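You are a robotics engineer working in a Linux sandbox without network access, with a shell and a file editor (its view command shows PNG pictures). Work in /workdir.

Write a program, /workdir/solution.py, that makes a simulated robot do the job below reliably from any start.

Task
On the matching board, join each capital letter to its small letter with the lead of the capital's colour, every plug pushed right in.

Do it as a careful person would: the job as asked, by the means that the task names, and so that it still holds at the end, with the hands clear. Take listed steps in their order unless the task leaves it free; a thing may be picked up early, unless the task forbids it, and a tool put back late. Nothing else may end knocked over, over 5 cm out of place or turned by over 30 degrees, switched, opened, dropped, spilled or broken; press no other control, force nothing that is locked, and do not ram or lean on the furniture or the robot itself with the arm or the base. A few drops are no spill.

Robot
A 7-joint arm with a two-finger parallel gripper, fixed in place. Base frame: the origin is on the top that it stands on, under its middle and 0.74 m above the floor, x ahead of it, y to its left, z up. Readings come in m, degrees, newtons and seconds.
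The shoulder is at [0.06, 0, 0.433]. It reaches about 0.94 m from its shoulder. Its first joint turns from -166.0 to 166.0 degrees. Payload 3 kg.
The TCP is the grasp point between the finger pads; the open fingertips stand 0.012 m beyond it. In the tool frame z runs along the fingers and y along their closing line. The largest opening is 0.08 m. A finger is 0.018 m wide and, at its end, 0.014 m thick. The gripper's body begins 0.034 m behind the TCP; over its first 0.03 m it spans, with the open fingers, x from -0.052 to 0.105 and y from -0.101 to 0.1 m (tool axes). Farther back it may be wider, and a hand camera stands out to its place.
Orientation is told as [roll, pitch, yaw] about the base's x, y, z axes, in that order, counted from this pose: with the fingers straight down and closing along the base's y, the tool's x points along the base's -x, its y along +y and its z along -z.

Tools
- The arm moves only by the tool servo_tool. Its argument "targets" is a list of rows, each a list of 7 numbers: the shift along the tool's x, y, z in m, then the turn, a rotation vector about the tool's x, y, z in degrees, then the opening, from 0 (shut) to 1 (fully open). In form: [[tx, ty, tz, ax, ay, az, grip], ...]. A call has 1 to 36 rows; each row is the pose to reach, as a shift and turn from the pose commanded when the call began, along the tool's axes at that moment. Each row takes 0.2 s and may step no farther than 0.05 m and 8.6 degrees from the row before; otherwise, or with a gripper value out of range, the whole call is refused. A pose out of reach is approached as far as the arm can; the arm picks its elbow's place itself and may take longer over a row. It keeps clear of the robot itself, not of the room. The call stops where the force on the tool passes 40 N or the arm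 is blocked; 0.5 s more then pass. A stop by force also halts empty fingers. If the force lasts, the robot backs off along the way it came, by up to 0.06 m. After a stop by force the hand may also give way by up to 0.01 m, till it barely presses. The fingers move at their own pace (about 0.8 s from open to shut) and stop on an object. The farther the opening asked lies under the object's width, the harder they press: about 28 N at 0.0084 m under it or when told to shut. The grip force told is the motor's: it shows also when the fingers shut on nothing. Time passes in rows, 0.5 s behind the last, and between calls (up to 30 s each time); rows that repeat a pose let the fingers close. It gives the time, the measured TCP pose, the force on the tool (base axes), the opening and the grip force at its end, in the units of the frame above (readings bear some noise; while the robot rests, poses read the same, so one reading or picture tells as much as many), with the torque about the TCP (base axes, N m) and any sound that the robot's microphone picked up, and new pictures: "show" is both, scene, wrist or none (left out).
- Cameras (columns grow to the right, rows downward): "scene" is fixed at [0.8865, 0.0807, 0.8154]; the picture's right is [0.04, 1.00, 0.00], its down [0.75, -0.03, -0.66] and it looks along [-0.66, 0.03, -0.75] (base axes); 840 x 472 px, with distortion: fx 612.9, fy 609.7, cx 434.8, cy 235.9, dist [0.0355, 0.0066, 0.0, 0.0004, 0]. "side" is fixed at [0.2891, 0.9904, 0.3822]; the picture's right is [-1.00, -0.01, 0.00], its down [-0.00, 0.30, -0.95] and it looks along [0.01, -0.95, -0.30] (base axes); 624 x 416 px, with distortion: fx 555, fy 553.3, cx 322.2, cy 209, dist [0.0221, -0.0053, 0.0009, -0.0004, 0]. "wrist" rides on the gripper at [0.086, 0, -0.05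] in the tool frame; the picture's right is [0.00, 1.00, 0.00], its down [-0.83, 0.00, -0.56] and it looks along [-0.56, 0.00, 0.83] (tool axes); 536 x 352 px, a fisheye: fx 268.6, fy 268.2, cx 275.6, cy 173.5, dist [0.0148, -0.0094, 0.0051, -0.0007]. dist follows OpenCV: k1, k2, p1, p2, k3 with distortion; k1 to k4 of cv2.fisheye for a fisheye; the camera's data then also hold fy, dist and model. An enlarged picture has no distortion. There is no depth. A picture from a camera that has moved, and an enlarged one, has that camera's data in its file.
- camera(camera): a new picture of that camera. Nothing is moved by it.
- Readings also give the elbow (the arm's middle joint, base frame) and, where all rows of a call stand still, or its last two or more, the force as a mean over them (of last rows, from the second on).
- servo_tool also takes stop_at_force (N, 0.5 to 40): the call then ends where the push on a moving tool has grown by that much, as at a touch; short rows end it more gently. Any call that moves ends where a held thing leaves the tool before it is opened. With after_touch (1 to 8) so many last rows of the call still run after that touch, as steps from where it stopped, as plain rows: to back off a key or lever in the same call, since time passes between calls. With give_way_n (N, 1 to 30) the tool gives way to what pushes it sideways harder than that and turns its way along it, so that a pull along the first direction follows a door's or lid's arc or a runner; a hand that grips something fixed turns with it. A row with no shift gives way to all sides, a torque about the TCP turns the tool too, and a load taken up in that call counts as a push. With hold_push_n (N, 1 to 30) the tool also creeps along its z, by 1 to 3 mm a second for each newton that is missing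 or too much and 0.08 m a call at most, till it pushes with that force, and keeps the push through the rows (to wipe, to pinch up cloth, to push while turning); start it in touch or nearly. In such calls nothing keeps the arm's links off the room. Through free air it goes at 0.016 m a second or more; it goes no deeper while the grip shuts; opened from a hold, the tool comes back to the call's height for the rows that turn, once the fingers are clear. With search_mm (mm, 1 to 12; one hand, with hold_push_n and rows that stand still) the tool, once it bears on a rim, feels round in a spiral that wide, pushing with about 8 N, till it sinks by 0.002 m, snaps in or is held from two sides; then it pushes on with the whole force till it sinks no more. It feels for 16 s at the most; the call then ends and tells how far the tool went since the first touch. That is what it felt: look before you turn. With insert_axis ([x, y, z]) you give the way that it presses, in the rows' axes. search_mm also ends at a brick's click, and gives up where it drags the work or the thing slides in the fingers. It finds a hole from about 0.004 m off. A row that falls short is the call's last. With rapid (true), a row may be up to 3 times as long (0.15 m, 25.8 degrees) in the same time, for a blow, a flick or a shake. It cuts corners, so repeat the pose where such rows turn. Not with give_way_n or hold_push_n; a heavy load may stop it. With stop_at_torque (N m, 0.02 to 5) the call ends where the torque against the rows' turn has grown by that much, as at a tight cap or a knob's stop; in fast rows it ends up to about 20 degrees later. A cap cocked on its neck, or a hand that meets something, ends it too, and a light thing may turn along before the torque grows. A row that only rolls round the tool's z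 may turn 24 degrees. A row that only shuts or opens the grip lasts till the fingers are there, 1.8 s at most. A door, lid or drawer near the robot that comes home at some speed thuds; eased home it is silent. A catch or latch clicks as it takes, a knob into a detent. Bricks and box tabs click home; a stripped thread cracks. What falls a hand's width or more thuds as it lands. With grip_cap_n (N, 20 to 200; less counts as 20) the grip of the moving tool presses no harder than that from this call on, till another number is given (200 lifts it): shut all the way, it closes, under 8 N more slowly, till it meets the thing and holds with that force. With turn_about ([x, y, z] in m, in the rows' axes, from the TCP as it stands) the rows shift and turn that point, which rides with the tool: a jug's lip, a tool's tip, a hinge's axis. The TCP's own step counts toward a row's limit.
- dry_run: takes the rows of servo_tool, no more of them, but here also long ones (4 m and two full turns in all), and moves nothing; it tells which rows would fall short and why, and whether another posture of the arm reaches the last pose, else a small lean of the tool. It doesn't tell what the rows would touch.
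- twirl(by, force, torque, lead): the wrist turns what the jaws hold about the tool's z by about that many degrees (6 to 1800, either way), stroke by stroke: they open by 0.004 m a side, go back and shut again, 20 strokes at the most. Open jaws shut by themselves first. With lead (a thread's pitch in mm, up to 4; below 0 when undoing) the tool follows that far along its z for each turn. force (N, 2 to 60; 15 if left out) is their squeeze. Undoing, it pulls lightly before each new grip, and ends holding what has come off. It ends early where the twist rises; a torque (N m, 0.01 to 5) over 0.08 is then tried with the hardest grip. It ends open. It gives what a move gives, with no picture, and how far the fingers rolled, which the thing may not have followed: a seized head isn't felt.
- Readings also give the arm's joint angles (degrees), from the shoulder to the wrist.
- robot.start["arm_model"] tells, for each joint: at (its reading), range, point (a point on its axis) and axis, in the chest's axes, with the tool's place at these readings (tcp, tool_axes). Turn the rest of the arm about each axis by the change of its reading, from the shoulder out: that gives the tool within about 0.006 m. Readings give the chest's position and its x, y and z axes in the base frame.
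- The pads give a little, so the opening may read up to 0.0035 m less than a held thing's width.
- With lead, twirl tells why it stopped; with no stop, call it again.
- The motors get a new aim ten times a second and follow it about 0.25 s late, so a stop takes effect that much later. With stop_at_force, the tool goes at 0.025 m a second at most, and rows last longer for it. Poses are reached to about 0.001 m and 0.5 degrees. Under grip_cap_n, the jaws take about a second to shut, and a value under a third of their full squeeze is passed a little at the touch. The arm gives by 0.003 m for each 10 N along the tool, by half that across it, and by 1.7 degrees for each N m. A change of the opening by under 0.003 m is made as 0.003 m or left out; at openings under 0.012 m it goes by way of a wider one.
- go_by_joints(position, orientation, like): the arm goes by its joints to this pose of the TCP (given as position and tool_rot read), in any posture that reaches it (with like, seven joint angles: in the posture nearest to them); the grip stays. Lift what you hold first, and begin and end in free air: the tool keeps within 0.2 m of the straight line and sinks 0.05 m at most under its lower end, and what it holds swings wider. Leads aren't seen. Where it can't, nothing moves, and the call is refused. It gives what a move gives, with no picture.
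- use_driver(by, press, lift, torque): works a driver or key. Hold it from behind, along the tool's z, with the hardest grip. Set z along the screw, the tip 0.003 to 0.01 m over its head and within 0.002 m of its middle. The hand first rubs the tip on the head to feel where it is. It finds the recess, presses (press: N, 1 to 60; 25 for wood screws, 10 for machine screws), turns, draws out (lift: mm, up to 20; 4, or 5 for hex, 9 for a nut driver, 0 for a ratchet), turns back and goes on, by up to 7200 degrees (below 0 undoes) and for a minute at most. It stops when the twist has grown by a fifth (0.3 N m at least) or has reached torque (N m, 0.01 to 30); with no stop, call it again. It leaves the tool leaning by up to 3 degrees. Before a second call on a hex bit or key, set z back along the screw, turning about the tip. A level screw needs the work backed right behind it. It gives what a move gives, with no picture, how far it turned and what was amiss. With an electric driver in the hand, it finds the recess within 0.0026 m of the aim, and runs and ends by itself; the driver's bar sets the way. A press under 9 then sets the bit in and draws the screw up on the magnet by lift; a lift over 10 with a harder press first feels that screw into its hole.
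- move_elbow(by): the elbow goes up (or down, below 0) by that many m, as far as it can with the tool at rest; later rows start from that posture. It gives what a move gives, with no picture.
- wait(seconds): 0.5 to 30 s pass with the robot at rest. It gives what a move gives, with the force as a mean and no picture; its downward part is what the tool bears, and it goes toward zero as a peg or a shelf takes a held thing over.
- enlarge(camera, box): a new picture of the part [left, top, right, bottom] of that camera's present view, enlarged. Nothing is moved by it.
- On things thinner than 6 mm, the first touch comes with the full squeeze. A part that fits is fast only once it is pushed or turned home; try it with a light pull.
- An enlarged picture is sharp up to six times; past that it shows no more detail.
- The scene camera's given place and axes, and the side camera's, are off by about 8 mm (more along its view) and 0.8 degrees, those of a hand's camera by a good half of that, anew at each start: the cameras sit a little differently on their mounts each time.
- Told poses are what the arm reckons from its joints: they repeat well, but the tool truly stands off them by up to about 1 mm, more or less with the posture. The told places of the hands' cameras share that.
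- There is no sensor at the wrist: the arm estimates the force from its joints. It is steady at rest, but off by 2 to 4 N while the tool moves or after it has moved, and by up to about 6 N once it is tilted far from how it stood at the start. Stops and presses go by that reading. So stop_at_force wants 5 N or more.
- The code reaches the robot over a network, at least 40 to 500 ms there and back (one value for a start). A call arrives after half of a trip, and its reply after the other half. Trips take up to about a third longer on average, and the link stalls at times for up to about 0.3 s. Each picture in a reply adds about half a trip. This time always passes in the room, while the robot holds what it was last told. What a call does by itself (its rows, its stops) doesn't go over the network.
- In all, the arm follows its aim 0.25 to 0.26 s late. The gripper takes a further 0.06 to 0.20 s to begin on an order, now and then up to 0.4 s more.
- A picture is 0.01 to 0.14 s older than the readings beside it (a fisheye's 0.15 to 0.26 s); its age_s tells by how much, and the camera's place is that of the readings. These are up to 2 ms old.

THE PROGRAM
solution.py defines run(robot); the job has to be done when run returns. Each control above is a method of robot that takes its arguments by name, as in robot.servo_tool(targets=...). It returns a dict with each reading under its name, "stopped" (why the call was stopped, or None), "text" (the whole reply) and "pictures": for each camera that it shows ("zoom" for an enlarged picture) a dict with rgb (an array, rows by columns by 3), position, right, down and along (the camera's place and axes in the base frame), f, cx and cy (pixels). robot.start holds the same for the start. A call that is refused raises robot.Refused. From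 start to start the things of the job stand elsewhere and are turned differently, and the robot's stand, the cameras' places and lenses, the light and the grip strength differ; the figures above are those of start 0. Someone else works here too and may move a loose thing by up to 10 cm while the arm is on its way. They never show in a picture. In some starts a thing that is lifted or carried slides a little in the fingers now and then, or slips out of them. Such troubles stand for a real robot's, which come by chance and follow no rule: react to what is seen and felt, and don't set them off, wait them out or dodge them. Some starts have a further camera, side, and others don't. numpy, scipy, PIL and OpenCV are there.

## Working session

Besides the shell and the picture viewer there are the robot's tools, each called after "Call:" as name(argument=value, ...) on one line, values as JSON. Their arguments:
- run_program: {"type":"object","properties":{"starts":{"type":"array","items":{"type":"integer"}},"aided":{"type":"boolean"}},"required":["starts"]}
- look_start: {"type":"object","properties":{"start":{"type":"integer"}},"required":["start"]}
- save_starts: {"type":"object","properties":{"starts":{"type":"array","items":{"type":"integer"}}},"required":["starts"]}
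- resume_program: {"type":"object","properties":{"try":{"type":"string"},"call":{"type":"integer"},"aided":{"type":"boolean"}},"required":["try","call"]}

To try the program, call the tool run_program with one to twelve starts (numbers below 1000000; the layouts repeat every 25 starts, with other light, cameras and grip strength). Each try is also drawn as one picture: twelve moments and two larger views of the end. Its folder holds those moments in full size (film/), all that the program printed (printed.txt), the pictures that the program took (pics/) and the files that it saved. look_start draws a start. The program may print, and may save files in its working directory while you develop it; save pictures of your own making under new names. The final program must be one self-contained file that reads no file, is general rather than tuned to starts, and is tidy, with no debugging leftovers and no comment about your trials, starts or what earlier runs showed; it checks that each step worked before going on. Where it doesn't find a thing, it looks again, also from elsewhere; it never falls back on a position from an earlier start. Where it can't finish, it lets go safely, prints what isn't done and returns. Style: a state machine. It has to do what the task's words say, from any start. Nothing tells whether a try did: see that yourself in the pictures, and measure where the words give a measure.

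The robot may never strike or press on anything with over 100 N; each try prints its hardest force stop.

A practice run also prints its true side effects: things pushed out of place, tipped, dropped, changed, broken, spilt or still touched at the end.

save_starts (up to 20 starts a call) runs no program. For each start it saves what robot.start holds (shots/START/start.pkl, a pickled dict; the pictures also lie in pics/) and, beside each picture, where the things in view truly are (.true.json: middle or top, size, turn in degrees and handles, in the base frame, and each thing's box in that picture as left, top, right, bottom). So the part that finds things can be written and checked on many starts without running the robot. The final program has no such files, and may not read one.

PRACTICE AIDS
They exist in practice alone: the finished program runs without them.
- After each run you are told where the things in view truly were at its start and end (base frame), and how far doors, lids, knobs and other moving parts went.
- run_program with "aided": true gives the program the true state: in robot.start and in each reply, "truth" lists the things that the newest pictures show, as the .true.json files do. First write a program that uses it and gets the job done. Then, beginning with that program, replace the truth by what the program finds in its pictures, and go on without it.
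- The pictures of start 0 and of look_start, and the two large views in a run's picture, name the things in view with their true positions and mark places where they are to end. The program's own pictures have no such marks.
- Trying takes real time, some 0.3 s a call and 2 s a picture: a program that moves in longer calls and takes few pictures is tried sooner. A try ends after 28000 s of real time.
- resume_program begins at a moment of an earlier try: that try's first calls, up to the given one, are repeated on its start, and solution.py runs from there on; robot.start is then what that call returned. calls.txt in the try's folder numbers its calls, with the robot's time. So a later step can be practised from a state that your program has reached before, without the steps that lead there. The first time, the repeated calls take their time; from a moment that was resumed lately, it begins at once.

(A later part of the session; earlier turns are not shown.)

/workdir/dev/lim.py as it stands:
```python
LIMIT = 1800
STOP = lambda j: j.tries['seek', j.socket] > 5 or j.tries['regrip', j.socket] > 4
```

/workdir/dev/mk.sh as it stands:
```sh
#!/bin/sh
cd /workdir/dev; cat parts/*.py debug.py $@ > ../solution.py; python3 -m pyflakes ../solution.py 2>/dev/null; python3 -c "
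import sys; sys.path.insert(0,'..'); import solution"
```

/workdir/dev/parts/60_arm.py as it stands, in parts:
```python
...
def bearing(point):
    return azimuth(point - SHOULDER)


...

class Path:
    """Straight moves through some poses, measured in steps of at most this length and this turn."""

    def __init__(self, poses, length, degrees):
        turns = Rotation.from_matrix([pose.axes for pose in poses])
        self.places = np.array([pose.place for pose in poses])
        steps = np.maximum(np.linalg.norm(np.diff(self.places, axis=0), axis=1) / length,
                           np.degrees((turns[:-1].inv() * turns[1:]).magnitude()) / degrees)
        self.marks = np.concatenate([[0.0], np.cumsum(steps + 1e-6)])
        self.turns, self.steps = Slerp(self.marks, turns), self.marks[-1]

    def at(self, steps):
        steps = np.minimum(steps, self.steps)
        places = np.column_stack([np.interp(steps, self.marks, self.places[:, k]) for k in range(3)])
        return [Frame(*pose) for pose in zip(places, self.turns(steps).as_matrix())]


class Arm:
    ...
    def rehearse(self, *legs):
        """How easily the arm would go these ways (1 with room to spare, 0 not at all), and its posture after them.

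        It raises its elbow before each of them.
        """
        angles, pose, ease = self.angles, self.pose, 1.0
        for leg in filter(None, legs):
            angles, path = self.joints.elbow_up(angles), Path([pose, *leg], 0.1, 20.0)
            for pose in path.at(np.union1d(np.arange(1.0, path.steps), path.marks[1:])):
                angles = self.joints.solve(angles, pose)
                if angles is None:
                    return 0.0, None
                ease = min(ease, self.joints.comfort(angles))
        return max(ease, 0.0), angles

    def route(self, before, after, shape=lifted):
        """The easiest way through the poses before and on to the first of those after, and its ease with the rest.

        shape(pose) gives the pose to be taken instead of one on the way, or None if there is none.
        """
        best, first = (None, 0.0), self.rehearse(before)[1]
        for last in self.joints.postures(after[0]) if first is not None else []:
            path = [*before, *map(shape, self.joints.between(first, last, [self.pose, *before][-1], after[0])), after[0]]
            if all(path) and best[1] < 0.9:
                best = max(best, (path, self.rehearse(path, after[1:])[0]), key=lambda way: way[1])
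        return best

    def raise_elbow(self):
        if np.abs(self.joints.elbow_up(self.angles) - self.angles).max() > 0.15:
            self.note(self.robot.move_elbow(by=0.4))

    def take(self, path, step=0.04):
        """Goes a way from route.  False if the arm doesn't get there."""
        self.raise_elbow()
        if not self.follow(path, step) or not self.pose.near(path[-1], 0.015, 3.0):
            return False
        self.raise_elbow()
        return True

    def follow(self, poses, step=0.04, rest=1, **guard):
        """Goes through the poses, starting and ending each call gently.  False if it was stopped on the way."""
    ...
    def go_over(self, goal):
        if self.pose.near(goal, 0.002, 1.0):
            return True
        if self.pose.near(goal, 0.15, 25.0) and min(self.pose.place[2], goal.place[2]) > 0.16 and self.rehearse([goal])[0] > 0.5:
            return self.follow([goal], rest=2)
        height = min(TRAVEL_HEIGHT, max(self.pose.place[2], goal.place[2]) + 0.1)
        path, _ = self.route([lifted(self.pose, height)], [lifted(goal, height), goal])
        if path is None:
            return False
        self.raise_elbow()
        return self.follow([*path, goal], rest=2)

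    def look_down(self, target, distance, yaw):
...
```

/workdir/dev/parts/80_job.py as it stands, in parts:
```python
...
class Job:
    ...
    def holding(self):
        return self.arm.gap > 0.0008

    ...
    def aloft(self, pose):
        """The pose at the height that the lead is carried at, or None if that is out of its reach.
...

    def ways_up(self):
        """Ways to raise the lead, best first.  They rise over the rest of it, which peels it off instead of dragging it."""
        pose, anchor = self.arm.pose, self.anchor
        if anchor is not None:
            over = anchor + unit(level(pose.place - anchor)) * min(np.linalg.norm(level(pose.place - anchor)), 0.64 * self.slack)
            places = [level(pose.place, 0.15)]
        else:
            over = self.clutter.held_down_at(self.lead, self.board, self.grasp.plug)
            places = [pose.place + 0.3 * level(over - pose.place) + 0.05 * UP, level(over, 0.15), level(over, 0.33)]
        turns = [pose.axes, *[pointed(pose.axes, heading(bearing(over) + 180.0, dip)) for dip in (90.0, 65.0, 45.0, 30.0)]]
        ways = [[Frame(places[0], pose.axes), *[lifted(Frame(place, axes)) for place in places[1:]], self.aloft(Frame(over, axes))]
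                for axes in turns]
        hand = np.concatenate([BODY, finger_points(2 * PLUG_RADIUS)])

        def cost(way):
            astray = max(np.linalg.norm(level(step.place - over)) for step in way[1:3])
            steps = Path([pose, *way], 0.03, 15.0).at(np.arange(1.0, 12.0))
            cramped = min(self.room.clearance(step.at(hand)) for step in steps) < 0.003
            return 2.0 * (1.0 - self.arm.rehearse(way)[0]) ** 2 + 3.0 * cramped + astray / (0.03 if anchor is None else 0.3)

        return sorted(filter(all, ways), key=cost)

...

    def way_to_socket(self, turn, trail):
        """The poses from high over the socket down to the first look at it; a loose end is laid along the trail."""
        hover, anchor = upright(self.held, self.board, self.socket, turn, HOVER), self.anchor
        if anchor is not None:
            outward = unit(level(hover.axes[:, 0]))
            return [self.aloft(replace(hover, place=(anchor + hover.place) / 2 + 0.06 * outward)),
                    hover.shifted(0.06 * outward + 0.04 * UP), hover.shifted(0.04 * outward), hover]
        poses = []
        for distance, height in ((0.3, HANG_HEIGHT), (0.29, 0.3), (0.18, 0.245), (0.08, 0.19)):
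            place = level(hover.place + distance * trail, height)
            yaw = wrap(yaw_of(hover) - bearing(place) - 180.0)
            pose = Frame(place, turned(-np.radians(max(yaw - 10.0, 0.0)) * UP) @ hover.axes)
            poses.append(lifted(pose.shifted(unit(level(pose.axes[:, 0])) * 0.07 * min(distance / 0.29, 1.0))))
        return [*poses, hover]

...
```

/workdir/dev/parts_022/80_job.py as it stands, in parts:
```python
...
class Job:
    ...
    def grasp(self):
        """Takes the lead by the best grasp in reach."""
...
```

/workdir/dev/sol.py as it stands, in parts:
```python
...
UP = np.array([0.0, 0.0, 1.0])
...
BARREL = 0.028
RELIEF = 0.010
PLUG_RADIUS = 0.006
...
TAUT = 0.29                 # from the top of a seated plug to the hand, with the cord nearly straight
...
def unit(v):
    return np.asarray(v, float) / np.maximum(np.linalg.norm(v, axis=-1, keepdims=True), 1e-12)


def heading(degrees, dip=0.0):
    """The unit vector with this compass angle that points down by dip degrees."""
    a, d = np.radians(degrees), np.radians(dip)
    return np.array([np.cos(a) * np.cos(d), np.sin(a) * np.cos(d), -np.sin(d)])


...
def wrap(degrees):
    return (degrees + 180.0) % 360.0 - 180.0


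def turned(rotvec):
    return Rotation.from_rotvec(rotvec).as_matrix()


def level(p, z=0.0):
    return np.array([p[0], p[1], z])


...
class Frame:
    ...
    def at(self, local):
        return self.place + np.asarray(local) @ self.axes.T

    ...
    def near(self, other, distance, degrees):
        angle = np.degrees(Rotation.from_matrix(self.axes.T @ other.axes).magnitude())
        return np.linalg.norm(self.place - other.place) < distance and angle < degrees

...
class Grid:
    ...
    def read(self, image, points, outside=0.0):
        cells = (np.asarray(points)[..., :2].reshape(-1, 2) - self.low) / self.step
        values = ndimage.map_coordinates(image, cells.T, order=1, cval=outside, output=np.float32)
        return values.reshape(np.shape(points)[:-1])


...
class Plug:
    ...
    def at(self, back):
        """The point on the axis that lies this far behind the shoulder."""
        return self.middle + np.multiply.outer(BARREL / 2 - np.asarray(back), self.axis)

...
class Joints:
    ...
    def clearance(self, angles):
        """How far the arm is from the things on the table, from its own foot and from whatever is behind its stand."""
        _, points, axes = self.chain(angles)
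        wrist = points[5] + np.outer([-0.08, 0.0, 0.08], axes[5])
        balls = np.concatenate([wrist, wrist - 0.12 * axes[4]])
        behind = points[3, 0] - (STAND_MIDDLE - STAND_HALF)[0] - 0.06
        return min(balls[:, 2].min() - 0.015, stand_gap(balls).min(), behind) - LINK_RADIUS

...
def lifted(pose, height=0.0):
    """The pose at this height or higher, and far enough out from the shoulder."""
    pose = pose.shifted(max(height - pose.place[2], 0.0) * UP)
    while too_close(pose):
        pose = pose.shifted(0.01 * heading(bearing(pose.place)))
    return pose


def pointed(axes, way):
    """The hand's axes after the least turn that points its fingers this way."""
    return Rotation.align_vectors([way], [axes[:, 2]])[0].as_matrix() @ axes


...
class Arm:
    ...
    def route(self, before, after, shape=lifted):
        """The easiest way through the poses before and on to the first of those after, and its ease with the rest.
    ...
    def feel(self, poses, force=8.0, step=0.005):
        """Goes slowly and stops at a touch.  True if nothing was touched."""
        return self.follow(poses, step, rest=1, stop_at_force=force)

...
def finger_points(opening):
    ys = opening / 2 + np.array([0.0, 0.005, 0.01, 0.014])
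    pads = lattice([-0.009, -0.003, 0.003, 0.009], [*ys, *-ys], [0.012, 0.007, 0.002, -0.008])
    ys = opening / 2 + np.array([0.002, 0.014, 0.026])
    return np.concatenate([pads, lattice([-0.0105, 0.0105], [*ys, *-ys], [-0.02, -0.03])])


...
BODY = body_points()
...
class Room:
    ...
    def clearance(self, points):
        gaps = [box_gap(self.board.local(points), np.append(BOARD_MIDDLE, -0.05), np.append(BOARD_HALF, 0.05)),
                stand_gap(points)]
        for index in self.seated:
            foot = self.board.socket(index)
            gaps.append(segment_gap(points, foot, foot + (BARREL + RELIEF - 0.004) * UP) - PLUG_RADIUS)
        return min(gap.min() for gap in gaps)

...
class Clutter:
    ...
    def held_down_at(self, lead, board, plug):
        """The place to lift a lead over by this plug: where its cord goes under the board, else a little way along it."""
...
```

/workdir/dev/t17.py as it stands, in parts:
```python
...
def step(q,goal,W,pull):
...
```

```bash
cd /workdir/dev; python3 - <<'EOF'
import re
p='parts/60_arm.py'; s=open(p).read()
s=s.replace('''class Path:
    """Straight''','''def stages(start, poses):
    """The poses in runs that go only a little way round the shoulder; on a longer way the elbow would be left behind."""
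    runs = [[]]
    for pose in poses:
        if runs[-1] and abs(wrap(bearing(pose.place) - bearing(start.place))) > 45.0:
            start = runs[-1][-1]
            runs.append([])
        runs[-1].append(pose)
    return runs


class Path:
    """Straight''')
s=s.replace('''        It raises its elbow before each of them.
        """
        angles, pose, ease = self.angles, self.pose, 1.0
        for leg in filter(None, legs):
''','''        It raises its elbow before each of them.
        """
        angles, pose, ease = self.angles, self.pose, 1.0
        for leg in filter(None, legs):
''')
s=s.replace('''                best = max(best, (path, self.rehearse(path, after[1:])[0]), key=lambda way: way[1])''','''                best = max(best, (path, self.rehearse(*stages(self.pose, path), after[1:])[0]), key=lambda way: way[1])''')
s=s.replace('''        self.raise_elbow()
        if not self.follow(path, step) or not self.pose.near(path[-1], 0.015, 3.0):
            return False
        self.raise_elbow()
        return True
''','''        for stage in stages(self.pose, path):
            self.raise_elbow()
            if not self.follow(stage, step) or not self.pose.near(stage[-1], 0.015, 3.0):
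                return False
        self.raise_elbow()
        return True
''')
s=s.replace('''        if path is None:
            return False
        self.raise_elbow()
        return self.follow([*path, goal], rest=2)
''','''        return path is not None and self.take(path) and self.follow([goal], rest=2)
''')
open(p,'w').write(s)
EOF
(python3 t32.py 024_start5{2,3,4,5,6} 024_start62 > /tmp/a.txt 2>&1 & python3 t32.py 024_start6{3,6,7,8,9} 024_start74 > /tmp/b.txt 2>&1; wait); cat /tmp/a.txt /tmp/b.txt | grep -v 'c1.00>[a-z_]* c1.00 t[12]'; python3 t37.py 024_start55 327 | head -12;  python3 t37.py 024_start56 419 | head -12; python3 t37.py 024_start53 155 | head -8
```

```text
024_start52
   129:A relay z0.52 dip30 c0.91>let_go c0.91 t22/1s
   187:B carry z0.52 dip65 c0.98>align c0.98 t21/0s
024_start53
   88:C carry z0.52 dip65 c0.81>align c0.68 t21/0s
   138:A relay z0.52 dip30 c0.10>let_go c0.10 t22/1s
   155:A carry z0.10 dip40 c0.10>relay c0.10 SHORT1/1 t2/0s
   183:A relay z0.52 dip70 c1.00>let_go c0.71 t23/1s
   212:A relay z0.52 dip70 c1.00>let_go c0.37 t23/1s
   304:B carry z0.52 dip40 c1.00>align c0.53 t23/0s
   353:b relay z0.30 dip60 c0.98>let_go c0.85 t23/0s
   381:b relay z0.22 dip55 c0.97>let_go c0.97 t20/0s
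   441:a carry z0.15 dip40 c0.28>align c0.28 t21/0s
024_start54
   137:A relay z0.52 dip30 c0.37>let_go c0.37 t21/1s
   154:A relay z0.52 dip45 c0.40>let_go c0.40 t22/2s
   219:B carry z0.52 dip45 c0.98>align c0.74 t21/0s
   266:b relay z0.30 dip60 c1.00>let_go c0.84 t21/0s
   284:b relay z0.30 dip40 c0.78>let_go c0.78 t22/0s
   353:a carry z0.30 dip30 c0.93>align c0.93 t19/0s
024_start55
   37:D relay z0.52 dip90 c0.54>let_go c0.54 t25/1s
   103:A relay z0.52 dip30 c0.68>let_go c0.68 t25/1s
   123:A carry z0.52 dip30 c0.59>align c0.59 t25/0s
   247:B relay z0.52 dip45 c1.00>let_go c0.83 t24/1s
   327:b carry z0.25 dip90 c-0.01>align c-0.01 t19/0s
   353:b carry z0.30 dip30 c0.86>align c0.86 t21/0s
   405:c carry z0.30 dip30 c0.16>align c0.16 t24/0s
   453:a carry z0.30 dip30 c0.48>align c0.48 t18/0s
024_start56
   238:b carry z0.30 dip90 c0.96>align c0.96 t21/0s
   284:c relay z0.30 dip75 c1.00>let_go c0.66 t23/0s
   317:c carry z0.30 dip40 c1.00>align c0.94 t22/0s
   374:a carry z0.30 dip65 c1.00>align c0.87 t20/0s
   419:d carry z0.27 dip90 c-0.09>align c-0.09 t24/0s
024_start62
   129:C carry z0.52 dip65 c1.00>align c0.77 t20/0s
   176:A carry z0.52 dip30 c1.00>align c0.81 t19/0s
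   224:a relay z0.30 dip45 c0.58>let_go c0.55 t21/0s
   260:a carry z0.32 dip30 c0.49>align c0.49 t19/0s
024_start63
   39:D relay z0.52 dip70 c1.00>let_go c0.91 t25/1s
   101:A relay z0.52 dip45 c0.12>let_go c0.12 t22/2s
   177:A relay z0.52 dip45 c-0.14>let_go c-0.14 t21/5s
   194:A carry z0.52 dip45 c0.35>align c0.35 t19/0s
   242:B relay z0.52 dip30 c-1.15>let_go c-1.15 t24/1s
   267:B relay z0.52 dip30 c-1.07>let_go c-1.07 t24/1s
   293:B relay z0.52 dip45 c-0.99>let_go c-0.99 t23/1s
   321:B relay z0.52 dip45 c0.12>let_go c0.12 t21/1s
   348:B relay z0.52 dip45 c-0.42>let_go c-0.42 t23/1s
024_start66
   130:A relay z0.52 dip45 c0.75>let_go c0.75 t22/1s
   260:a carry z0.30 dip30 c0.85>align c0.85 t18/0s
   307:c relay z0.30 dip45 c0.10>let_go c0.10 t31/1s
   323:c carry z0.30 dip40 c0.16>align c0.11 t22/1s
   375:b relay z0.30 dip75 c0.67>let_go c0.67 t28/0s
   459:b relay z0.30 dip55 c1.00>let_go c0.85 t26/0s
024_start67
   136:A relay z0.52 dip30 c0.50>let_go c0.50 t24/1s
   282:B relay z0.52 dip45 c1.00>let_go c0.99 t25/1s
   300:B relay z0.52 dip30 c1.00>let_go c0.83 t26/1s
   316:B relay z0.52 dip30 c0.98>let_go c0.81 t25/1s
   381:b relay z0.15 dip90 c-0.44>let_go c-0.44 SHORT1/1 t14/0s
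   409:b relay z0.15 dip90 c-0.32>let_go c-0.32 SHORT1/1 t13/0s
   437:b relay z0.31 dip65 c0.38>let_go c0.38 t23/0s
   450:b relay z0.15 dip42 c-0.89>let_go c-0.89 SHORT1/1 t13/0s
   464:b relay z0.15 dip41 c-0.83>let_go c-0.83 SHORT1/1 t13/0s
   478:b relay z0.17 dip47 c-0.66>let_go c-0.66 SHORT1/1 t14/0s
   493:b relay z0.16 dip43 c-0.75>let_go c-0.75 SHORT1/1 t13/0s
024_start68
   108:C carry z0.52 dip40 c1.00>align c0.61 t20/0s
   155:B carry z0.52 dip45 c1.00>align c0.95 t20/0s
   203:A relay z0.52 dip30 c0.63>let_go c0.63 t23/1s
   221:A relay z0.52 dip40 c-4.88>let_go c-4.88 t23/6s
024_start69
   88:A carry z0.52 dip40 c1.00>align c0.08 t24/0s
   239:c relay z0.30 dip60 c1.00>let_go c0.53 t23/0s
   269:c carry z0.30 dip30 c0.76>align c0.76 t21/0s
   341:c carry z0.30 dip30 c0.88>align c0.88 t22/0s
   367:a carry z0.30 dip30 c0.98>align c0.98 t22/0s
   416:d carry z0.30 dip30 c-0.06>align c-0.06 t24/0s
024_start74
   168:A relay z0.52 dip30 c0.34>let_go c0.34 t24/1s
   186:A carry z0.52 dip30 c0.41>align c0.11 t25/0s
   297:b carry z0.21 dip40 c0.39>align c0.39 t19/0s
   346:a carry z0.14 dip40 c-0.74>relay c-0.74 SHORT1/1 t5/0s
start [ 0.3109 -0.1008  0.0402] -243.43473551959815 [  -6   39    5  159 -127   62   16] anchor [0.2302 0.1699 0.0398] held 51.75756586414862
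  way [array([ 0.31, -0.1 ,  0.15]), array([ 0.38, -0.01,  0.25])] 0.27 [ 55 -38 -69 166 -55  44 -81]
  way [array([ 0.31, -0.1 ,  0.15]), array([ 0.43, -0.01,  0.17])] 0.27 [  6  11   7 156 -93  49 -17]
  way [array([ 0.31, -0.1 ,  0.15]), array([ 0.28, -0.01,  0.3 ])] 0.00 None
  way [array([ 0.31, -0.1 ,  0.15]), array([ 0.28, -0.01,  0.3 ])] 0.00 [  2  -1  -4 147   0  94 -88]
  way [array([ 0.31, -0.1 ,  0.15]), array([ 0.29, -0.01,  0.3 ])] 0.00 None
top [ 0.3831 -0.0115  0.2536] -243.51823959937008 [  16  -19  -21  169  -14   29 -109]
0 down [array([0.3 , 0.25, 0.35]), array([0.32, 0.33, 0.19]), array([0.3 , 0.32, 0.15]), array([0.26, 0.31, 0.15])] -167.4728655248692
  last [  38   -6    0  137   15   84 -161] 1.0
      [0.36 0.06 0.31] [   5  -27    6  164    4   53 -126] 1.00
      [0.34 0.12 0.34] [  14  -25    7  155    8   67 -136] 1.00
      [0.32 0.18 0.35] [  21  -18    8  147   12   76 -147] 1.00
start [0.3093 0.1031 0.0407] -111.31174568626568 [-16  40  11 156 119  50 -22] anchor [ 0.272  -0.1049  0.0409] held 47.865311527834784
  way [array([0.31, 0.1 , 0.15]), array([0.37, 0.1 , 0.27])] 0.35 [-33 -34  60 166  46  43  97]
  way [array([0.31, 0.1 , 0.15]), array([0.44, 0.12, 0.16])] 0.35 [  7  16  -2 153 108  46  14]
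  way [array([0.31, 0.1 , 0.15]), array([0.3 , 0.08, 0.3 ])] 0.00 None
  way [array([0.31, 0.1 , 0.15]), array([0.3 , 0.08, 0.3 ])] 0.00 [  5  -9  12 149   1  84 108]
  way [array([0.31, 0.1 , 0.15]), array([0.3 , 0.08, 0.3 ])] 0.00 [ 10   3   7 141   0  96 101]
top [0.3715 0.099  0.2678] -111.310212867323 [-21 -27  47 167  33  37 106]
0 down [array([ 0.36, -0.14,  0.35]), array([ 0.39, -0.17,  0.19]), array([ 0.37, -0.17,  0.15]), array([ 0.33, -0.17,  0.15])] -179.50353146746784
  last [ -17   -6    0  137  -12   89 -192] 0.7479611663260983
      [0.37 0.08 0.28] [  2 -23  15 168  12  38  97] 0.75
      [0.37 0.07 0.29] [  4 -24   8 166   9  43  76] 0.89
      [0.37 0.05 0.3 ] [  6 -25   2 164   6  48  56] 1.00
start [ 0.3967 -0.1959  0.0406] 79.34068755742638 [  23   68  -18  118  121  -34 -186] anchor None held 49.427052953297306
  way [array([ 0.33, -0.11,  0.09]), array([0.21, 0.1 , 0.15]), array([0.21, 0.1 , 0.33]), array([0.21, 0.1 , 0.52])] 0.00 None
  way [array([ 0.33, -0.11,  0.09]), array([0.22, 0.1 , 0.15]), array([0.22, 0.1 , 0.33]), array([0.23, 0.11, 0.52])] 0.00 None
  way [array([ 0.33, -0.11,  0.09]), array([0.22, 0.1 , 0.15]), array([0.22, 0.1 , 0.33]), array([0.22, 0.1 , 0.52])] 0.00 None
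  way [array([ 0.33, -0.11,  0.09]), array([0.25, 0.12, 0.15]), array([0.25, 0.12, 0.33]), array([0.27, 0.14, 0.52])] 0.00 None
  way [array([ 0.33, -0.11,  0.09]), array([0.32, 0.17, 0.15]), array([0.32, 0.16, 0.33]), array([0.35, 0.18, 0.52])] 0.00 None
top [ 0.3185 -0.0901  0.0973] 75.92590766087883 [  47   59  -26  129  157  -33 -207]
0 down [array([ 0.45, -0.14,  0.52]), array([ 0.44, -0.13,  0.3 ]), array([ 0.35, -0.03,  0.24]), array([0.28, 0.06, 0.19]), array([0.21, 0.13, 0.15])] -191.61460354912234
```

```bash
cd /workdir/dev; python3 - <<'EOF'
p='parts/80_job.py'; s=open(p).read()
a=s.index('    def ways_up(self):'); b=s.index('    def way_to_socket(')
s=s[:a]+'''    def way_up(self):
        """The best way to raise the lead.  It rises over the rest of it, which peels that off instead of dragging it."""
        arm, pose, anchor = self.arm, self.arm.pose, self.anchor
        if anchor is not None:
            over = anchor + unit(level(pose.place - anchor)) * min(np.linalg.norm(level(pose.place - anchor)), 0.64 * self.slack)
            first, heights = level(pose.place, 0.15), ()
        else:
            over = self.clutter.held_down_at(self.lead, self.board, self.grasp.plug)
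            first, heights = pose.place + min(0.3, 0.04 / np.linalg.norm(over - pose.place)) * level(over - pose.place) + 0.05 * UP, (0.15, 0.33)
        hand = np.concatenate([BODY, finger_points(2 * PLUG_RADIUS)])
        turns = [pose.axes, *[pointed(pose.axes, heading(bearing(over) + 180.0, dip)) for dip in (90.0, 65.0, 45.0, 30.0)]]
        best = np.inf, [Frame(first, pose.axes)]
        for roll, axes in product((0.0, -70.0, 70.0), turns):
            axes = axes @ turned([0.0, 0.0, np.radians(roll)])
            rise = [*[lifted(Frame(level(over, height), axes)) for height in heights], self.aloft(Frame(over, axes))]
            if not all(rise):
                continue
            cost = abs(roll) / 200 + max(np.linalg.norm(level(step.place - over)) for step in rise[:2]) / (0.03 if anchor is None else 0.3)
            path, ease = arm.route([Frame(first, pose.axes)], rise) if cost < best[0] else (None, 0.0)
            if path is not None:
                hands = np.array([step.at(hand) for step in Path([pose, *path], 0.03, 15.0).at(np.arange(1.0, 16.0))])
                cost += 3.0 * (1.0 - ease) ** 2 + 6.0 * (min(self.room.clearance(hands), hands[..., 2].min()) < 0.003)
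                best = min(best, (cost, path + rise[1:]), key=lambda way: way[0])
        return best[1]

    def lift(self):
        """Raises the lead clear of the table; a plugged one no farther than it comes easily."""
        arm, anchor = self.arm, self.anchor
        self.slack = TAUT
        if anchor is not None and self.grasp.by_cord:
            self.slack = max(np.linalg.norm(level(arm.pose.place - anchor)), 0.17)
        way = self.way_up()
        arm.raise_elbow()
        if anchor is None:
            arm.follow(way, step=0.015)
        elif not arm.feel(way, 7.0):
            self.slack = max(np.linalg.norm(arm.pose.place - anchor - (BARREL + RELIEF) * UP) - 0.03, 0.17)
        if not self.holding():
            return self.let_go
        return self.carry if self.fit else self.relay

'''+s[b:]
open(p,'w').write(s)
EOF
(python3 t32.py 024_start5{2,3,4,5,6} 024_start62 > /tmp/a.txt 2>&1 & python3 t32.py 024_start6{3,6,7,8,9} 024_start74 > /tmp/b.txt 2>&1; wait); cat /tmp/a.txt /tmp/b.txt | grep -v 'c[01].[0-9][0-9]>[a-z_]* c\(1.00\|0.[5-9].\) t[123]'
```

```text
024_start52
   247:A carry z0.52 dip40 c0.25>align c0.25 t18/0s
024_start53
   138:A relay z0.52 dip30 c0.31>let_go c0.31 t23/1s
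   155:A carry z0.52 dip30 c0.10>align c0.10 t23/0s
   212:A relay z0.52 dip70 c1.00>let_go c0.37 t23/1s
   441:a carry z0.30 dip65 c0.27>align c0.27 t22/0s
024_start54
   137:A relay z0.52 dip30 c0.33>let_go c0.33 t21/1s
024_start55
   327:b carry z0.30 dip45 c0.28>align c0.28 t23/0s
   405:c carry z0.30 dip90 c0.20>align c0.20 t24/0s
   453:a carry z0.30 dip65 c0.49>align c0.49 t21/0s
024_start56
   419:d carry z0.30 dip65 c0.36>align c0.36 t26/0s
024_start62
   84:B carry z0.52 dip40 c-0.41>align c-0.41 t19/0s
   224:a relay z0.30 dip45 c0.60>let_go c0.44 t21/0s
024_start63
   101:A relay z0.52 dip45 c0.13>let_go c0.13 t22/2s
   177:A relay z0.09 dip90 c-0.05>relay c-0.47 SHORT0/101 t2/9s
   242:B relay z0.09 dip70 c-1.25>relay c-1.25 SHORT0/101 t2/1s
   267:B relay z0.09 dip70 c-1.22>relay c-1.31 SHORT0/101 t2/2s
   293:B relay z0.09 dip70 c-0.72>relay c-2.67 SHORT0/100 t5/7s
   321:B relay z0.52 dip45 c0.11>let_go c0.11 t21/1s
   348:B relay z0.09 dip70 c-0.45>relay c-0.45 SHORT0/100 t5/2s
024_start66
   130:A relay z0.52 dip55 c0.14>let_go c0.14 t22/1s
   307:c relay z0.30 dip90 c0.13>let_go c0.13 t31/0s
024_start67
   136:A relay z0.52 dip45 c0.17>let_go c0.17 t24/1s
   381:b relay z0.15 dip90 c-0.44>set_down c-0.44 SHORT0/1 t6/1s
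   409:b relay z0.15 dip90 c-0.32>set_down c-0.32 SHORT0/1 t6/2s
   450:b relay z0.15 dip40 c-0.81>let_go c-0.81 t15/0s
   464:b relay z0.15 dip40 c-0.76>let_go c-0.76 t14/0s
   478:b relay z0.15 dip40 c-0.31>let_go c-0.31 t14/0s
   493:b relay z0.15 dip40 c-0.64>let_go c-0.64 t14/0s
024_start68
024_start69
   88:A carry z0.52 dip40 c1.00>align c0.08 t24/0s
   416:d carry z0.30 dip30 c0.33>align c0.33 t26/0s
024_start74
   297:b carry z0.30 dip65 c0.38>align c0.38 t21/0s
   346:a carry z0.14 dip40 c-0.83>relay c-0.83 SHORT1/1 t5/0s
```

```bash
cd /workdir/dev; python3 - <<'EOF'
p='parts/80_job.py'; s=open(p).read()
s=s.replace('''        best = np.inf, [Frame(first, pose.axes)]
''','''        best = np.inf, [Frame(first, pose.axes)], []
''')
s=s.replace('''(cost, path + rise[1:]), key=lambda way: way[0])
        return best[1]
''','''(cost, path, rise[1:]), key=lambda way: way[0])
        return best[1:]
''')
s=s.replace('''        way = self.way_up()
        arm.raise_elbow()
        if anchor is None:
            arm.follow(way, step=0.015)
        elif not arm.feel(way, 7.0):
''','''        path, rise = self.way_up()
        arm.raise_elbow()
        if anchor is None:
            if arm.take(path, 0.015) and rise:
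                arm.follow(rise, 0.015)
        elif not arm.feel(path, 7.0):
''')
s=s.replace('''"""The best way to raise the lead.  It rises over the rest of it, which peels that off instead of dragging it."""''','''"""The best way to raise the lead, in two legs.  It rises over the rest of it, to peel that off and not drag it."""''')
open(p,'w').write(s)
EOF
(python3 t32.py 024_start5{2,3,4,5,6} 024_start62 > /tmp/a.txt 2>&1 & python3 t32.py 024_start6{6,8,9} 024_start74 > /tmp/b.txt 2>&1; wait); cat /tmp/a.txt /tmp/b.txt | grep -v 'c[01].[0-9][0-9]>[a-z_]* c\(1.00\|0.[3-9].\) t[123]'; ./mk.sh lim.py
```

```text
024_start52
024_start53
   155:A carry z0.52 dip30 c0.10>align c0.10 t24/0s
   441:a carry z0.30 dip65 c0.27>align c0.27 t22/0s
024_start54
   137:A relay z0.52 dip30 c0.27>let_go c0.27 t22/1s
024_start55
   327:b carry z0.30 dip45 c0.28>align c0.28 t23/0s
   405:c carry z0.30 dip90 c0.20>align c0.20 t24/0s
024_start56
024_start62
024_start66
   307:c relay z0.30 dip90 c0.13>let_go c0.13 t31/1s
024_start68
024_start69
   88:A carry z0.52 dip40 c1.00>align c0.12 t24/0s
024_start74
   346:a carry z0.14 dip40 c-0.83>relay c-0.83 SHORT1/1 t5/0s
```

Call:
run_program(starts=[52,53,54,55,56,62,63,66,67,68,69,74], aided=true)

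```text
start 52: the program ran to its end; ended at 1272 s after 699 calls; force stops 1, the hardest at 40 N; side effects: none; picture: runs/028_start52/film.png
truly, at the start (base frame, m): pink lead middle [0.297, 0.024, 0.004]; pink plug middle [0.273, -0.09, 0.01], turned -44.0 degrees; pink plug middle [0.258, -0.081, 0.006], turned 8.0 degrees; yellow lead middle [0.263, -0.136, 0.003]; yellow plug middle [0.31, -0.243, 0.006], turned 8.0 degrees; yellow plug middle [0.27, -0.251, 0.006], turned 12.0 degrees; green lead middle [0.443, -0.108, 0.004]; green plug middle [0.445, -0.224, 0.006], turned -10.0 degrees; green plug middle [0.405, -0.217, 0.007], turned -13.0 degrees; blue lead middle [0.482, 0.413, 0.004]; blue plug middle [0.382, 0.355, 0.006], turned -72.0 degrees; blue plug middle [0.369, 0.394, 0.007], turned -74.0 degrees; matching board middle [0.295, 0.149, 0.021], turned 85.0 degrees
truly, at the end (base frame, m): pink lead middle [0.29, 0.044, 0.082]; pink plug middle [0.248, 0.049, 0.052], turned 79.0 degrees; pink plug middle [0.306, 0.106, 0.052], turned 45.0 degrees; yellow lead middle [0.24, 0.207, 0.104]; yellow plug middle [0.258, 0.114, 0.052], turned 165.0 degrees; yellow plug middle [0.326, 0.237, 0.052], turned -19.0 degrees; green lead middle [0.215, 0.109, 0.09]; green plug middle [0.269, 0.179, 0.053], turned 118.0 degrees; green plug middle [0.295, 0.041, 0.052], turned 90.0 degrees; blue lead middle [0.252, 0.253, 0.092]; blue plug middle [0.279, 0.244, 0.052], turned 120.0 degrees; blue plug middle [0.316, 0.172, 0.052], turned 93.0 degrees; matching board middle [0.285, 0.143, 0.02], turned 81.0 degrees
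real 2005 t1272 home [0, 1, 2, 3, 4, 5, 6, 7] seek0:4 seek7:2

start 53: the program ran to its end; ended at 1810 s after 908 calls; force stops 0; side effects: lead yellow is still touched; lead green is still touched; picture: runs/028_start53/film.png
truly, at the start (base frame, m): pink lead middle [0.172, 0.017, 0.003]; pink plug middle [0.219, -0.088, 0.006], turned 14.0 degrees; pink plug middle [0.181, -0.101, 0.006], turned 14.0 degrees; yellow lead middle [0.253, -0.098, 0.007]; yellow plug middle [0.317, -0.194, 0.006], turned 23.0 degrees; yellow plug middle [0.28, -0.21, 0.006], turned 23.0 degrees; green lead middle [0.348, -0.088, 0.004]; green plug middle [0.428, -0.172, 0.006], turned 32.0 degrees; green plug middle [0.393, -0.194, 0.007], turned 30.0 degrees; blue lead middle [0.347, 0.44, 0.004]; blue plug middle [0.236, 0.472, 0.006], turned -118.0 degrees; blue plug middle [0.255, 0.509, 0.007], turned -120.0 degrees; matching board middle [0.247, 0.219, 0.021], turned 78.0 degrees
truly, at the end (base frame, m): pink lead middle [0.246, 0.122, 0.08]; pink plug middle [0.205, 0.127, 0.052], turned 132.0 degrees; pink plug middle [0.266, 0.182, 0.052], turned -18.0 degrees; yellow lead middle [0.137, 0.249, 0.039]; yellow plug middle [0.219, 0.192, 0.052], turned 69.0 degrees; yellow plug middle [0.072, 0.391, 0.009], turned -37.0 degrees; green lead middle [0.176, 0.185, 0.102]; green plug middle [0.232, 0.256, 0.052], turned 127.0 degrees; green plug middle [0.252, 0.117, 0.052], turned 133.0 degrees; blue lead middle [0.266, 0.345, 0.092]; blue plug middle [0.28, 0.247, 0.052], turned -124.0 degrees; blue plug middle [0.246, 0.321, 0.052], turned 123.0 degrees; matching board middle [0.247, 0.219, 0.02], turned 78.0 degrees
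LIMIT
real 3458 t1810 home [0, 1, 2, 3, 4, 5, 6] seek0:3 seek1:3 seek7:5 seek4:2 pull4:2

start 54: the program ran to its end; ended at 1147 s after 630 calls; force stops 0; side effects: none; picture: runs/028_start54/film.png
truly, at the start (base frame, m): pink lead middle [0.184, 0.002, 0.004]; pink plug middle [0.258, -0.097, 0.006], turned 30.0 degrees; pink plug middle [0.198, -0.11, 0.007], turned 16.0 degrees; yellow lead middle [0.255, -0.066, 0.004]; yellow plug middle [0.269, -0.182, 0.006], turned -2.0 degrees; yellow plug middle [0.229, -0.18, 0.006], turned 1.0 degrees; green lead middle [0.437, -0.057, 0.004]; green plug middle [0.431, -0.174, 0.006], turned -14.0 degrees; green plug middle [0.391, -0.163, 0.007], turned -17.0 degrees; blue lead middle [0.452, 0.412, 0.004]; blue plug middle [0.336, 0.407, 0.006], turned -98.0 degrees; blue plug middle [0.342, 0.448, 0.007], turned -102.0 degrees
truly, at the end (base frame, m): pink lead middle [0.297, 0.11, 0.069]; pink plug middle [0.32, 0.191, 0.052], turned -80.0 degrees; pink plug middle [0.272, 0.124, 0.052], turned 155.0 degrees; yellow lead middle [0.296, 0.237, 0.08]; yellow plug middle [0.272, 0.19, 0.052], turned 173.0 degrees; yellow plug middle [0.319, 0.323, 0.053], turned -22.0 degrees; green lead middle [0.232, 0.188, 0.081]; green plug middle [0.271, 0.256, 0.052], turned 128.0 degrees; green plug middle [0.32, 0.125, 0.052], turned 97.0 degrees; blue lead middle [0.234, 0.309, 0.085]; blue plug middle [0.271, 0.322, 0.052], turned 132.0 degrees; blue plug middle [0.319, 0.257, 0.052], turned 104.0 degrees; matching board middle [0.294, 0.223, 0.02], turned 90.0 degrees
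real 1576 t1147 home [0, 1, 2, 3, 4, 5, 6, 7] seek0:3 seek7:2

start 55: the program ran to its end; ended at 1504 s after 799 calls; force stops 0; side effects: lead blue is still touched; picture: runs/028_start55/film.png
truly, at the start (base frame, m): pink lead middle [0.25, -0.042, 0.004]; pink plug middle [0.203, -0.148, 0.006], turned -36.0 degrees; pink plug middle [0.17, -0.125, 0.006], turned -36.0 degrees; yellow lead middle [0.246, -0.051, 0.006]; yellow plug middle [0.286, -0.159, 0.006], turned 10.0 degrees; yellow plug middle [0.246, -0.166, 0.006], turned 10.0 degrees; green lead middle [0.466, -0.068, 0.004]; green plug middle [0.454, -0.184, 0.006], turned -17.0 degrees; green plug middle [0.415, -0.171, 0.007], turned -20.0 degrees; blue lead middle [0.327, 0.375, 0.003]; blue plug middle [0.216, 0.413, 0.006], turned -121.0 degrees; blue plug middle [0.238, 0.449, 0.007], turned -123.0 degrees; matching board middle [0.243, 0.209, 0.021], turned 104.0 degrees
truly, at the end (base frame, m): pink lead middle [0.256, 0.084, 0.086]; pink plug middle [0.25, 0.1, 0.052], turned 150.0 degrees; pink plug middle [0.292, 0.171, 0.052], turned 93.0 degrees; yellow lead middle [0.267, 0.198, 0.073]; yellow plug middle [0.244, 0.166, 0.052], turned -32.0 degrees; yellow plug middle [0.279, 0.302, 0.052], turned -27.0 degrees; green lead middle [0.209, 0.139, 0.091]; green plug middle [0.298, 0.105, 0.052], turned -93.0 degrees; green plug middle [0.238, 0.232, 0.052], turned 137.0 degrees; blue lead middle [0.192, 0.244, 0.093]; blue plug middle [0.285, 0.236, 0.052], turned -140.0 degrees; blue plug middle [0.232, 0.297, 0.052], turned 142.0 degrees; matching board middle [0.263, 0.201, 0.02], turned 95.0 degrees
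real 2165 t1504 home [0, 1, 2, 3, 4, 5, 6, 7] seek3:2 seek0:2 seek1:2 seek7:3 seek5:2

start 56: the program ran to its end; ended at 1402 s after 651 calls; force stops 0; side effects: none; picture: runs/028_start56/film.png
truly, at the start (base frame, m): pink lead middle [0.126, -0.359, 0.004]; pink plug middle [0.213, -0.436, 0.006], turned 37.0 degrees; pink plug middle [0.18, -0.461, 0.007], turned 34.0 degrees; yellow lead middle [0.435, -0.378, 0.008]; yellow plug middle [0.462, -0.492, 0.006], turned 5.0 degrees; yellow plug middle [0.419, -0.492, 0.006], turned -1.0 degrees; green lead middle [0.431, -0.474, 0.004]; green plug middle [0.403, -0.587, 0.006], turned -24.0 degrees; green plug middle [0.367, -0.571, 0.006], turned -24.0 degrees; blue lead middle [0.326, 0.011, 0.004]; blue plug middle [0.21, 0.001, 0.006], turned -97.0 degrees; blue plug middle [0.215, 0.042, 0.007], turned -99.0 degrees; matching board middle [0.296, -0.204, 0.02], turned 92.0 degrees
truly, at the end (base frame, m): pink lead middle [0.239, -0.241, 0.096]; pink plug middle [0.323, -0.237, 0.052], turned -105.0 degrees; pink plug middle [0.277, -0.304, 0.052], turned 137.0 degrees; yellow lead middle [0.251, -0.161, 0.098]; yellow plug middle [0.32, -0.105, 0.052], turned -33.0 degrees; yellow plug middle [0.275, -0.238, 0.052], turned 131.0 degrees; green lead middle [0.243, -0.222, 0.085]; green plug middle [0.325, -0.303, 0.052], turned -26.0 degrees; green plug middle [0.274, -0.172, 0.052], turned -48.0 degrees; blue lead middle [0.233, -0.152, 0.11]; blue plug middle [0.321, -0.171, 0.052], turned -113.0 degrees; blue plug middle [0.272, -0.106, 0.052], turned 132.0 degrees; matching board middle [0.296, -0.204, 0.02], turned 92.0 degrees
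real 1808 t1402 home [0, 1, 2, 3, 4, 5, 6, 7] seek1:2 seek2:4

start 62: the program ran to its end; ended at 891 s after 491 calls; force stops 0; side effects: none; picture: runs/028_start62/film.png
truly, at the start (base frame, m): pink lead middle [0.225, -0.088, 0.004]; pink plug middle [0.256, -0.201, 0.006], turned 4.0 degrees; pink plug middle [0.214, -0.203, 0.007], turned 1.0 degrees; yellow lead middle [0.311, -0.046, 0.004]; yellow plug middle [0.327, -0.161, 0.006], turned -3.0 degrees; yellow plug middle [0.286, -0.158, 0.007], turned -6.0 degrees; green lead middle [0.379, -0.011, 0.005]; green plug middle [0.427, -0.117, 0.006], turned 13.0 degrees; green plug middle [0.388, -0.126, 0.006], turned 12.0 degrees; blue lead middle [0.406, 0.509, 0.004]; blue plug middle [0.327, 0.424, 0.006], turned -55.0 degrees; blue plug middle [0.303, 0.458, 0.007], turned -57.0 degrees
truly, at the end (base frame, m): pink lead middle [0.265, 0.203, 0.091]; pink plug middle [0.224, 0.13, 0.052], turned 117.0 degrees; pink plug middle [0.298, 0.166, 0.052], turned -130.0 degrees; yellow lead middle [0.273, 0.275, 0.1]; yellow plug middle [0.255, 0.188, 0.052], turned 102.0 degrees; yellow plug middle [0.359, 0.283, 0.052], turned 128.0 degrees; green lead middle [0.224, 0.205, 0.071]; green plug middle [0.267, 0.107, 0.052], turned -140.0 degrees; green plug middle [0.285, 0.247, 0.052], turned 110.0 degrees; blue lead middle [0.272, 0.307, 0.096]; blue plug middle [0.316, 0.305, 0.052], turned 102.0 degrees; blue plug middle [0.328, 0.224, 0.052], turned 69.0 degrees; matching board middle [0.29, 0.207, 0.02], turned 62.0 degrees
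real 1301 t891 home [0, 1, 2, 3, 4, 5, 6, 7]

start 63: the program ran to its end; ended at 1551 s after 882 calls; force stops 2, the hardest at 58 N; side effects: none; picture: runs/028_start63/film.png
truly, at the start (base frame, m): pink lead middle [0.189, -0.1, 0.003]; pink plug middle [0.251, -0.199, 0.006], turned 20.0 degrees; pink plug middle [0.212, -0.213, 0.007], turned 17.0 degrees; yellow lead middle [0.21, 0.046, 0.004]; yellow plug middle [0.237, -0.066, 0.006], turned 1.0 degrees; yellow plug middle [0.181, -0.07, 0.006], turned -10.0 degrees; green lead middle [0.331, -0.085, 0.004]; green plug middle [0.4, -0.179, 0.006], turned 25.0 degrees; green plug middle [0.362, -0.196, 0.007], turned 22.0 degrees; blue lead middle [0.462, 0.411, 0.004]; blue plug middle [0.346, 0.417, 0.006], turned -105.0 degrees; blue plug middle [0.356, 0.457, 0.007], turned -107.0 degrees; matching board middle [0.285, 0.221, 0.02], turned 118.0 degrees
truly, at the end (base frame, m): pink lead middle [0.321, 0.109, 0.081]; pink plug middle [0.312, 0.123, 0.052], turned 152.0 degrees; pink plug middle [0.406, 0.001, 0.009], turned -171.0 degrees; yellow lead middle [0.251, 0.215, 0.114]; yellow plug middle [0.262, 0.32, 0.054], turned -99.0 degrees; yellow plug middle [0.281, 0.182, 0.052], turned 154.0 degrees; green lead middle [0.25, 0.163, 0.111]; green plug middle [0.25, 0.24, 0.052], turned 165.0 degrees; green plug middle [0.355, 0.146, 0.052], turned 0.0 degrees; blue lead middle [0.196, 0.267, 0.113]; blue plug middle [0.219, 0.298, 0.052], turned 138.0 degrees; blue plug middle [0.293, 0.262, 0.052], turned 1.0 degrees; matching board middle [0.285, 0.221, 0.02], turned 118.0 degrees
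LIMIT
real 2297 t1551 home [0, 1, 2, 3, 4, 6, 7] seek3:3 seek1:2 seek0:3 seek5:6

start 66: the program ran to its end; ended at 975 s after 539 calls; force stops 0; side effects: none; picture: runs/028_start66/film.png
truly, at the start (base frame, m): pink lead middle [0.226, 0.05, 0.004]; pink plug middle [0.222, -0.066, 0.006], turned -12.0 degrees; pink plug middle [0.183, -0.058, 0.006], turned -15.0 degrees; yellow lead middle [0.258, -0.025, 0.004]; yellow plug middle [0.32, -0.123, 0.006], turned 22.0 degrees; yellow plug middle [0.283, -0.138, 0.006], turned 22.0 degrees; green lead middle [0.392, -0.03, 0.004]; green plug middle [0.405, -0.145, 0.006], turned -5.0 degrees; green plug middle [0.364, -0.142, 0.007], turned -8.0 degrees; blue lead middle [0.312, 0.577, 0.004]; blue plug middle [0.227, 0.498, 0.006], turned -58.0 degrees; blue plug middle [0.206, 0.533, 0.007], turned -61.0 degrees; matching board middle [0.237, 0.25, 0.021], turned 105.0 degrees
truly, at the end (base frame, m): pink lead middle [0.207, 0.208, 0.099]; pink plug middle [0.247, 0.148, 0.052], turned -122.0 degrees; pink plug middle [0.275, 0.225, 0.052], turned -153.0 degrees; yellow lead middle [0.231, 0.253, 0.098]; yellow plug middle [0.228, 0.211, 0.052], turned -166.0 degrees; yellow plug middle [0.238, 0.352, 0.052], turned -9.0 degrees; green lead middle [0.202, 0.178, 0.097]; green plug middle [0.293, 0.161, 0.052], turned -79.0 degrees; green plug middle [0.21, 0.275, 0.052], turned 148.0 degrees; blue lead middle [0.162, 0.315, 0.081]; blue plug middle [0.192, 0.338, 0.052], turned 146.0 degrees; blue plug middle [0.256, 0.288, 0.052], turned 115.0 degrees; matching board middle [0.241, 0.249, 0.02], turned 106.0 degrees
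real 1364 t975 home [0, 1, 2, 3, 4, 5, 6, 7] seek0:2

start 67: the program ran to its end; ended at 1725 s after 889 calls; force stops 1, the hardest at 43 N; side effects: none; picture: runs/028_start67/film.png
truly, at the start (base frame, m): pink lead middle [0.234, 0.05, 0.004]; pink plug middle [0.228, -0.066, 0.006], turned -4.0 degrees; pink plug middle [0.189, -0.057, 0.006], turned -14.0 degrees; yellow lead middle [0.284, -0.024, 0.005]; yellow plug middle [0.29, -0.14, 0.006], turned -8.0 degrees; yellow plug middle [0.25, -0.136, 0.006], turned 174.0 degrees; green lead middle [0.405, -0.028, 0.004]; green plug middle [0.413, -0.144, 0.006], turned -8.0 degrees; green plug middle [0.372, -0.139, 0.007], turned -10.0 degrees; blue lead middle [0.325, 0.443, 0.004]; blue plug middle [0.209, 0.436, 0.006], turned -98.0 degrees; blue plug middle [0.215, 0.477, 0.007], turned -101.0 degrees; matching board middle [0.282, 0.207, 0.021], turned 114.0 degrees
truly, at the end (base frame, m): pink lead middle [0.303, 0.224, 0.094]; pink plug middle [0.432, 0.152, 0.052], turned -173.0 degrees; pink plug middle [0.258, 0.339, 0.014], turned 15.0 degrees; yellow lead middle [0.342, 0.221, 0.073]; yellow plug middle [0.292, 0.3, 0.052], turned -30.0 degrees; yellow plug middle [0.377, 0.188, 0.053], turned -74.0 degrees; green lead middle [0.353, 0.162, 0.117]; green plug middle [0.459, 0.192, 0.052], turned -133.0 degrees; green plug middle [0.322, 0.224, 0.052], turned -177.0 degrees; blue lead middle [0.252, 0.291, 0.104]; blue plug middle [0.348, 0.264, 0.053], turned -129.0 degrees; blue plug middle [0.266, 0.26, 0.052], turned -173.0 degrees; matching board middle [0.361, 0.224, 0.02], turned 147.0 degrees
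LIMIT
real 2565 t1724 home [0, 1, 2, 3, 4, 6, 7] seek0:2 seek1:3 seek7:2 seek5:6 seek4:2 pull4:2

start 68: the program ran to its end; ended at 1052 s after 578 calls; force stops 3, the hardest at 190 N; side effects: none; picture: runs/028_start68/film.png
truly, at the start (base frame, m): pink lead middle [0.255, 0.09, 0.005]; pink plug middle [0.306, -0.017, 0.006], turned 71.0 degrees; pink plug middle [0.254, -0.027, 0.006], turned 10.0 degrees; yellow lead middle [0.3, -0.041, 0.004]; yellow plug middle [0.264, -0.151, 0.006], turned -26.0 degrees; yellow plug middle [0.228, -0.133, 0.006], turned -26.0 degrees; green lead middle [0.379, -0.047, 0.004]; green plug middle [0.37, -0.163, 0.006], turned -16.0 degrees; green plug middle [0.33, -0.151, 0.007], turned -19.0 degrees; blue lead middle [0.347, 0.488, 0.004]; blue plug middle [0.232, 0.506, 0.006], turned -110.0 degrees; blue plug middle [0.247, 0.545, 0.007], turned -113.0 degrees; matching board middle [0.303, 0.27, 0.021], turned 64.0 degrees
truly, at the end (base frame, m): pink lead middle [0.248, 0.182, 0.078]; pink plug middle [0.241, 0.189, 0.052], turned -142.0 degrees; pink plug middle [0.313, 0.228, 0.052], turned 156.0 degrees; yellow lead middle [0.31, 0.349, 0.1]; yellow plug middle [0.27, 0.249, 0.052], turned 138.0 degrees; yellow plug middle [0.37, 0.347, 0.052], turned 77.0 degrees; green lead middle [0.23, 0.264, 0.089]; green plug middle [0.298, 0.308, 0.052], turned 106.0 degrees; green plug middle [0.284, 0.169, 0.052], turned 69.0 degrees; blue lead middle [0.29, 0.376, 0.114]; blue plug middle [0.341, 0.288, 0.052], turned -125.0 degrees; blue plug middle [0.326, 0.368, 0.052], turned 105.0 degrees; matching board middle [0.304, 0.269, 0.02], turned 64.0 degrees
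real 1518 t1052 home [0, 1, 2, 3, 4, 5, 6, 7] seek0:2

start 69: the program ran to its end; ended at 1548 s after 696 calls; force stops 1, the hardest at 40 N; side effects: lead yellow is still touched; lead blue is still touched; picture: runs/028_start69/film.png
truly, at the start (base frame, m): pink lead middle [0.182, -0.435, 0.004]; pink plug middle [0.243, -0.534, 0.006], turned 20.0 degrees; pink plug middle [0.204, -0.548, 0.007], turned 18.0 degrees; yellow lead middle [0.3, -0.433, 0.004]; yellow plug middle [0.329, -0.545, 0.006], turned 3.0 degrees; yellow plug middle [0.288, -0.547, 0.007], turned 0.0 degrees; green lead middle [0.449, -0.357, 0.004]; green plug middle [0.409, -0.466, 0.006], turned -32.0 degrees; green plug middle [0.374, -0.444, 0.007], turned -34.0 degrees; blue lead middle [0.306, 0.062, 0.004]; blue plug middle [0.196, 0.023, 0.006], turned -82.0 degrees; blue plug middle [0.19, 0.064, 0.007], turned -85.0 degrees; matching board middle [0.267, -0.16, 0.02], turned 86.0 degrees
truly, at the end (base frame, m): pink lead middle [0.221, -0.18, 0.09]; pink plug middle [0.291, -0.194, 0.052], turned -163.0 degrees; pink plug middle [0.239, -0.257, 0.052], turned 113.0 degrees; yellow lead middle [0.211, -0.113, 0.078]; yellow plug middle [0.243, -0.191, 0.052], turned 136.0 degrees; yellow plug middle [0.3, -0.063, 0.052], turned -170.0 degrees; green lead middle [0.232, -0.224, 0.079]; green plug middle [0.288, -0.26, 0.052], turned -65.0 degrees; green plug middle [0.248, -0.126, 0.052], turned 150.0 degrees; blue lead middle [0.208, -0.118, 0.101]; blue plug middle [0.296, -0.129, 0.052], turned -112.0 degrees; blue plug middle [0.252, -0.06, 0.052], turned 119.0 degrees; matching board middle [0.268, -0.16, 0.02], turned 86.0 degrees
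real 3295 t1548 home [0, 1, 2, 3, 4, 5, 6, 7] seek4:5 seek7:2

start 74: the program ran to its end; ended at 1038 s after 564 calls; force stops 0; side effects: none; picture: runs/028_start74/film.png
truly, at the start (base frame, m): pink lead middle [0.208, -0.021, 0.004]; pink plug middle [0.24, -0.133, 0.006], turned 4.0 degrees; pink plug middle [0.199, -0.136, 0.007], turned 1.0 degrees; yellow lead middle [0.399, 0.016, 0.003]; yellow plug middle [0.415, -0.097, 0.006], turned -4.0 degrees; yellow plug middle [0.363, -0.097, 0.007], turned -16.0 degrees; green lead middle [0.357, -0.08, 0.005]; green plug middle [0.326, -0.192, 0.006], turned -27.0 degrees; green plug middle [0.291, -0.174, 0.006], turned -29.0 degrees; blue lead middle [0.291, 0.451, 0.004]; blue plug middle [0.175, 0.454, 0.006], turned -103.0 degrees; blue plug middle [0.184, 0.494, 0.007], turned -106.0 degrees; matching board middle [0.266, 0.219, 0.02], turned 105.0 degrees
truly, at the end (base frame, m): pink lead middle [0.252, 0.113, 0.079]; pink plug middle [0.271, 0.117, 0.052], turned 139.0 degrees; pink plug middle [0.3, 0.194, 0.052], turned 103.0 degrees; yellow lead middle [0.208, 0.255, 0.103]; yellow plug middle [0.254, 0.181, 0.052], turned 142.0 degrees; yellow plug middle [0.266, 0.321, 0.052], turned 154.0 degrees; green lead middle [0.221, 0.152, 0.09]; green plug middle [0.317, 0.13, 0.052], turned -96.0 degrees; green plug middle [0.237, 0.245, 0.052], turned 147.0 degrees; blue lead middle [0.234, 0.342, 0.095]; blue plug middle [0.283, 0.257, 0.052], turned -105.0 degrees; blue plug middle [0.219, 0.308, 0.052], turned 140.0 degrees; matching board middle [0.266, 0.219, 0.02], turned 105.0 degrees
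real 1404 t1038 home [0, 1, 2, 3, 4, 5, 6, 7] seek0:2
```

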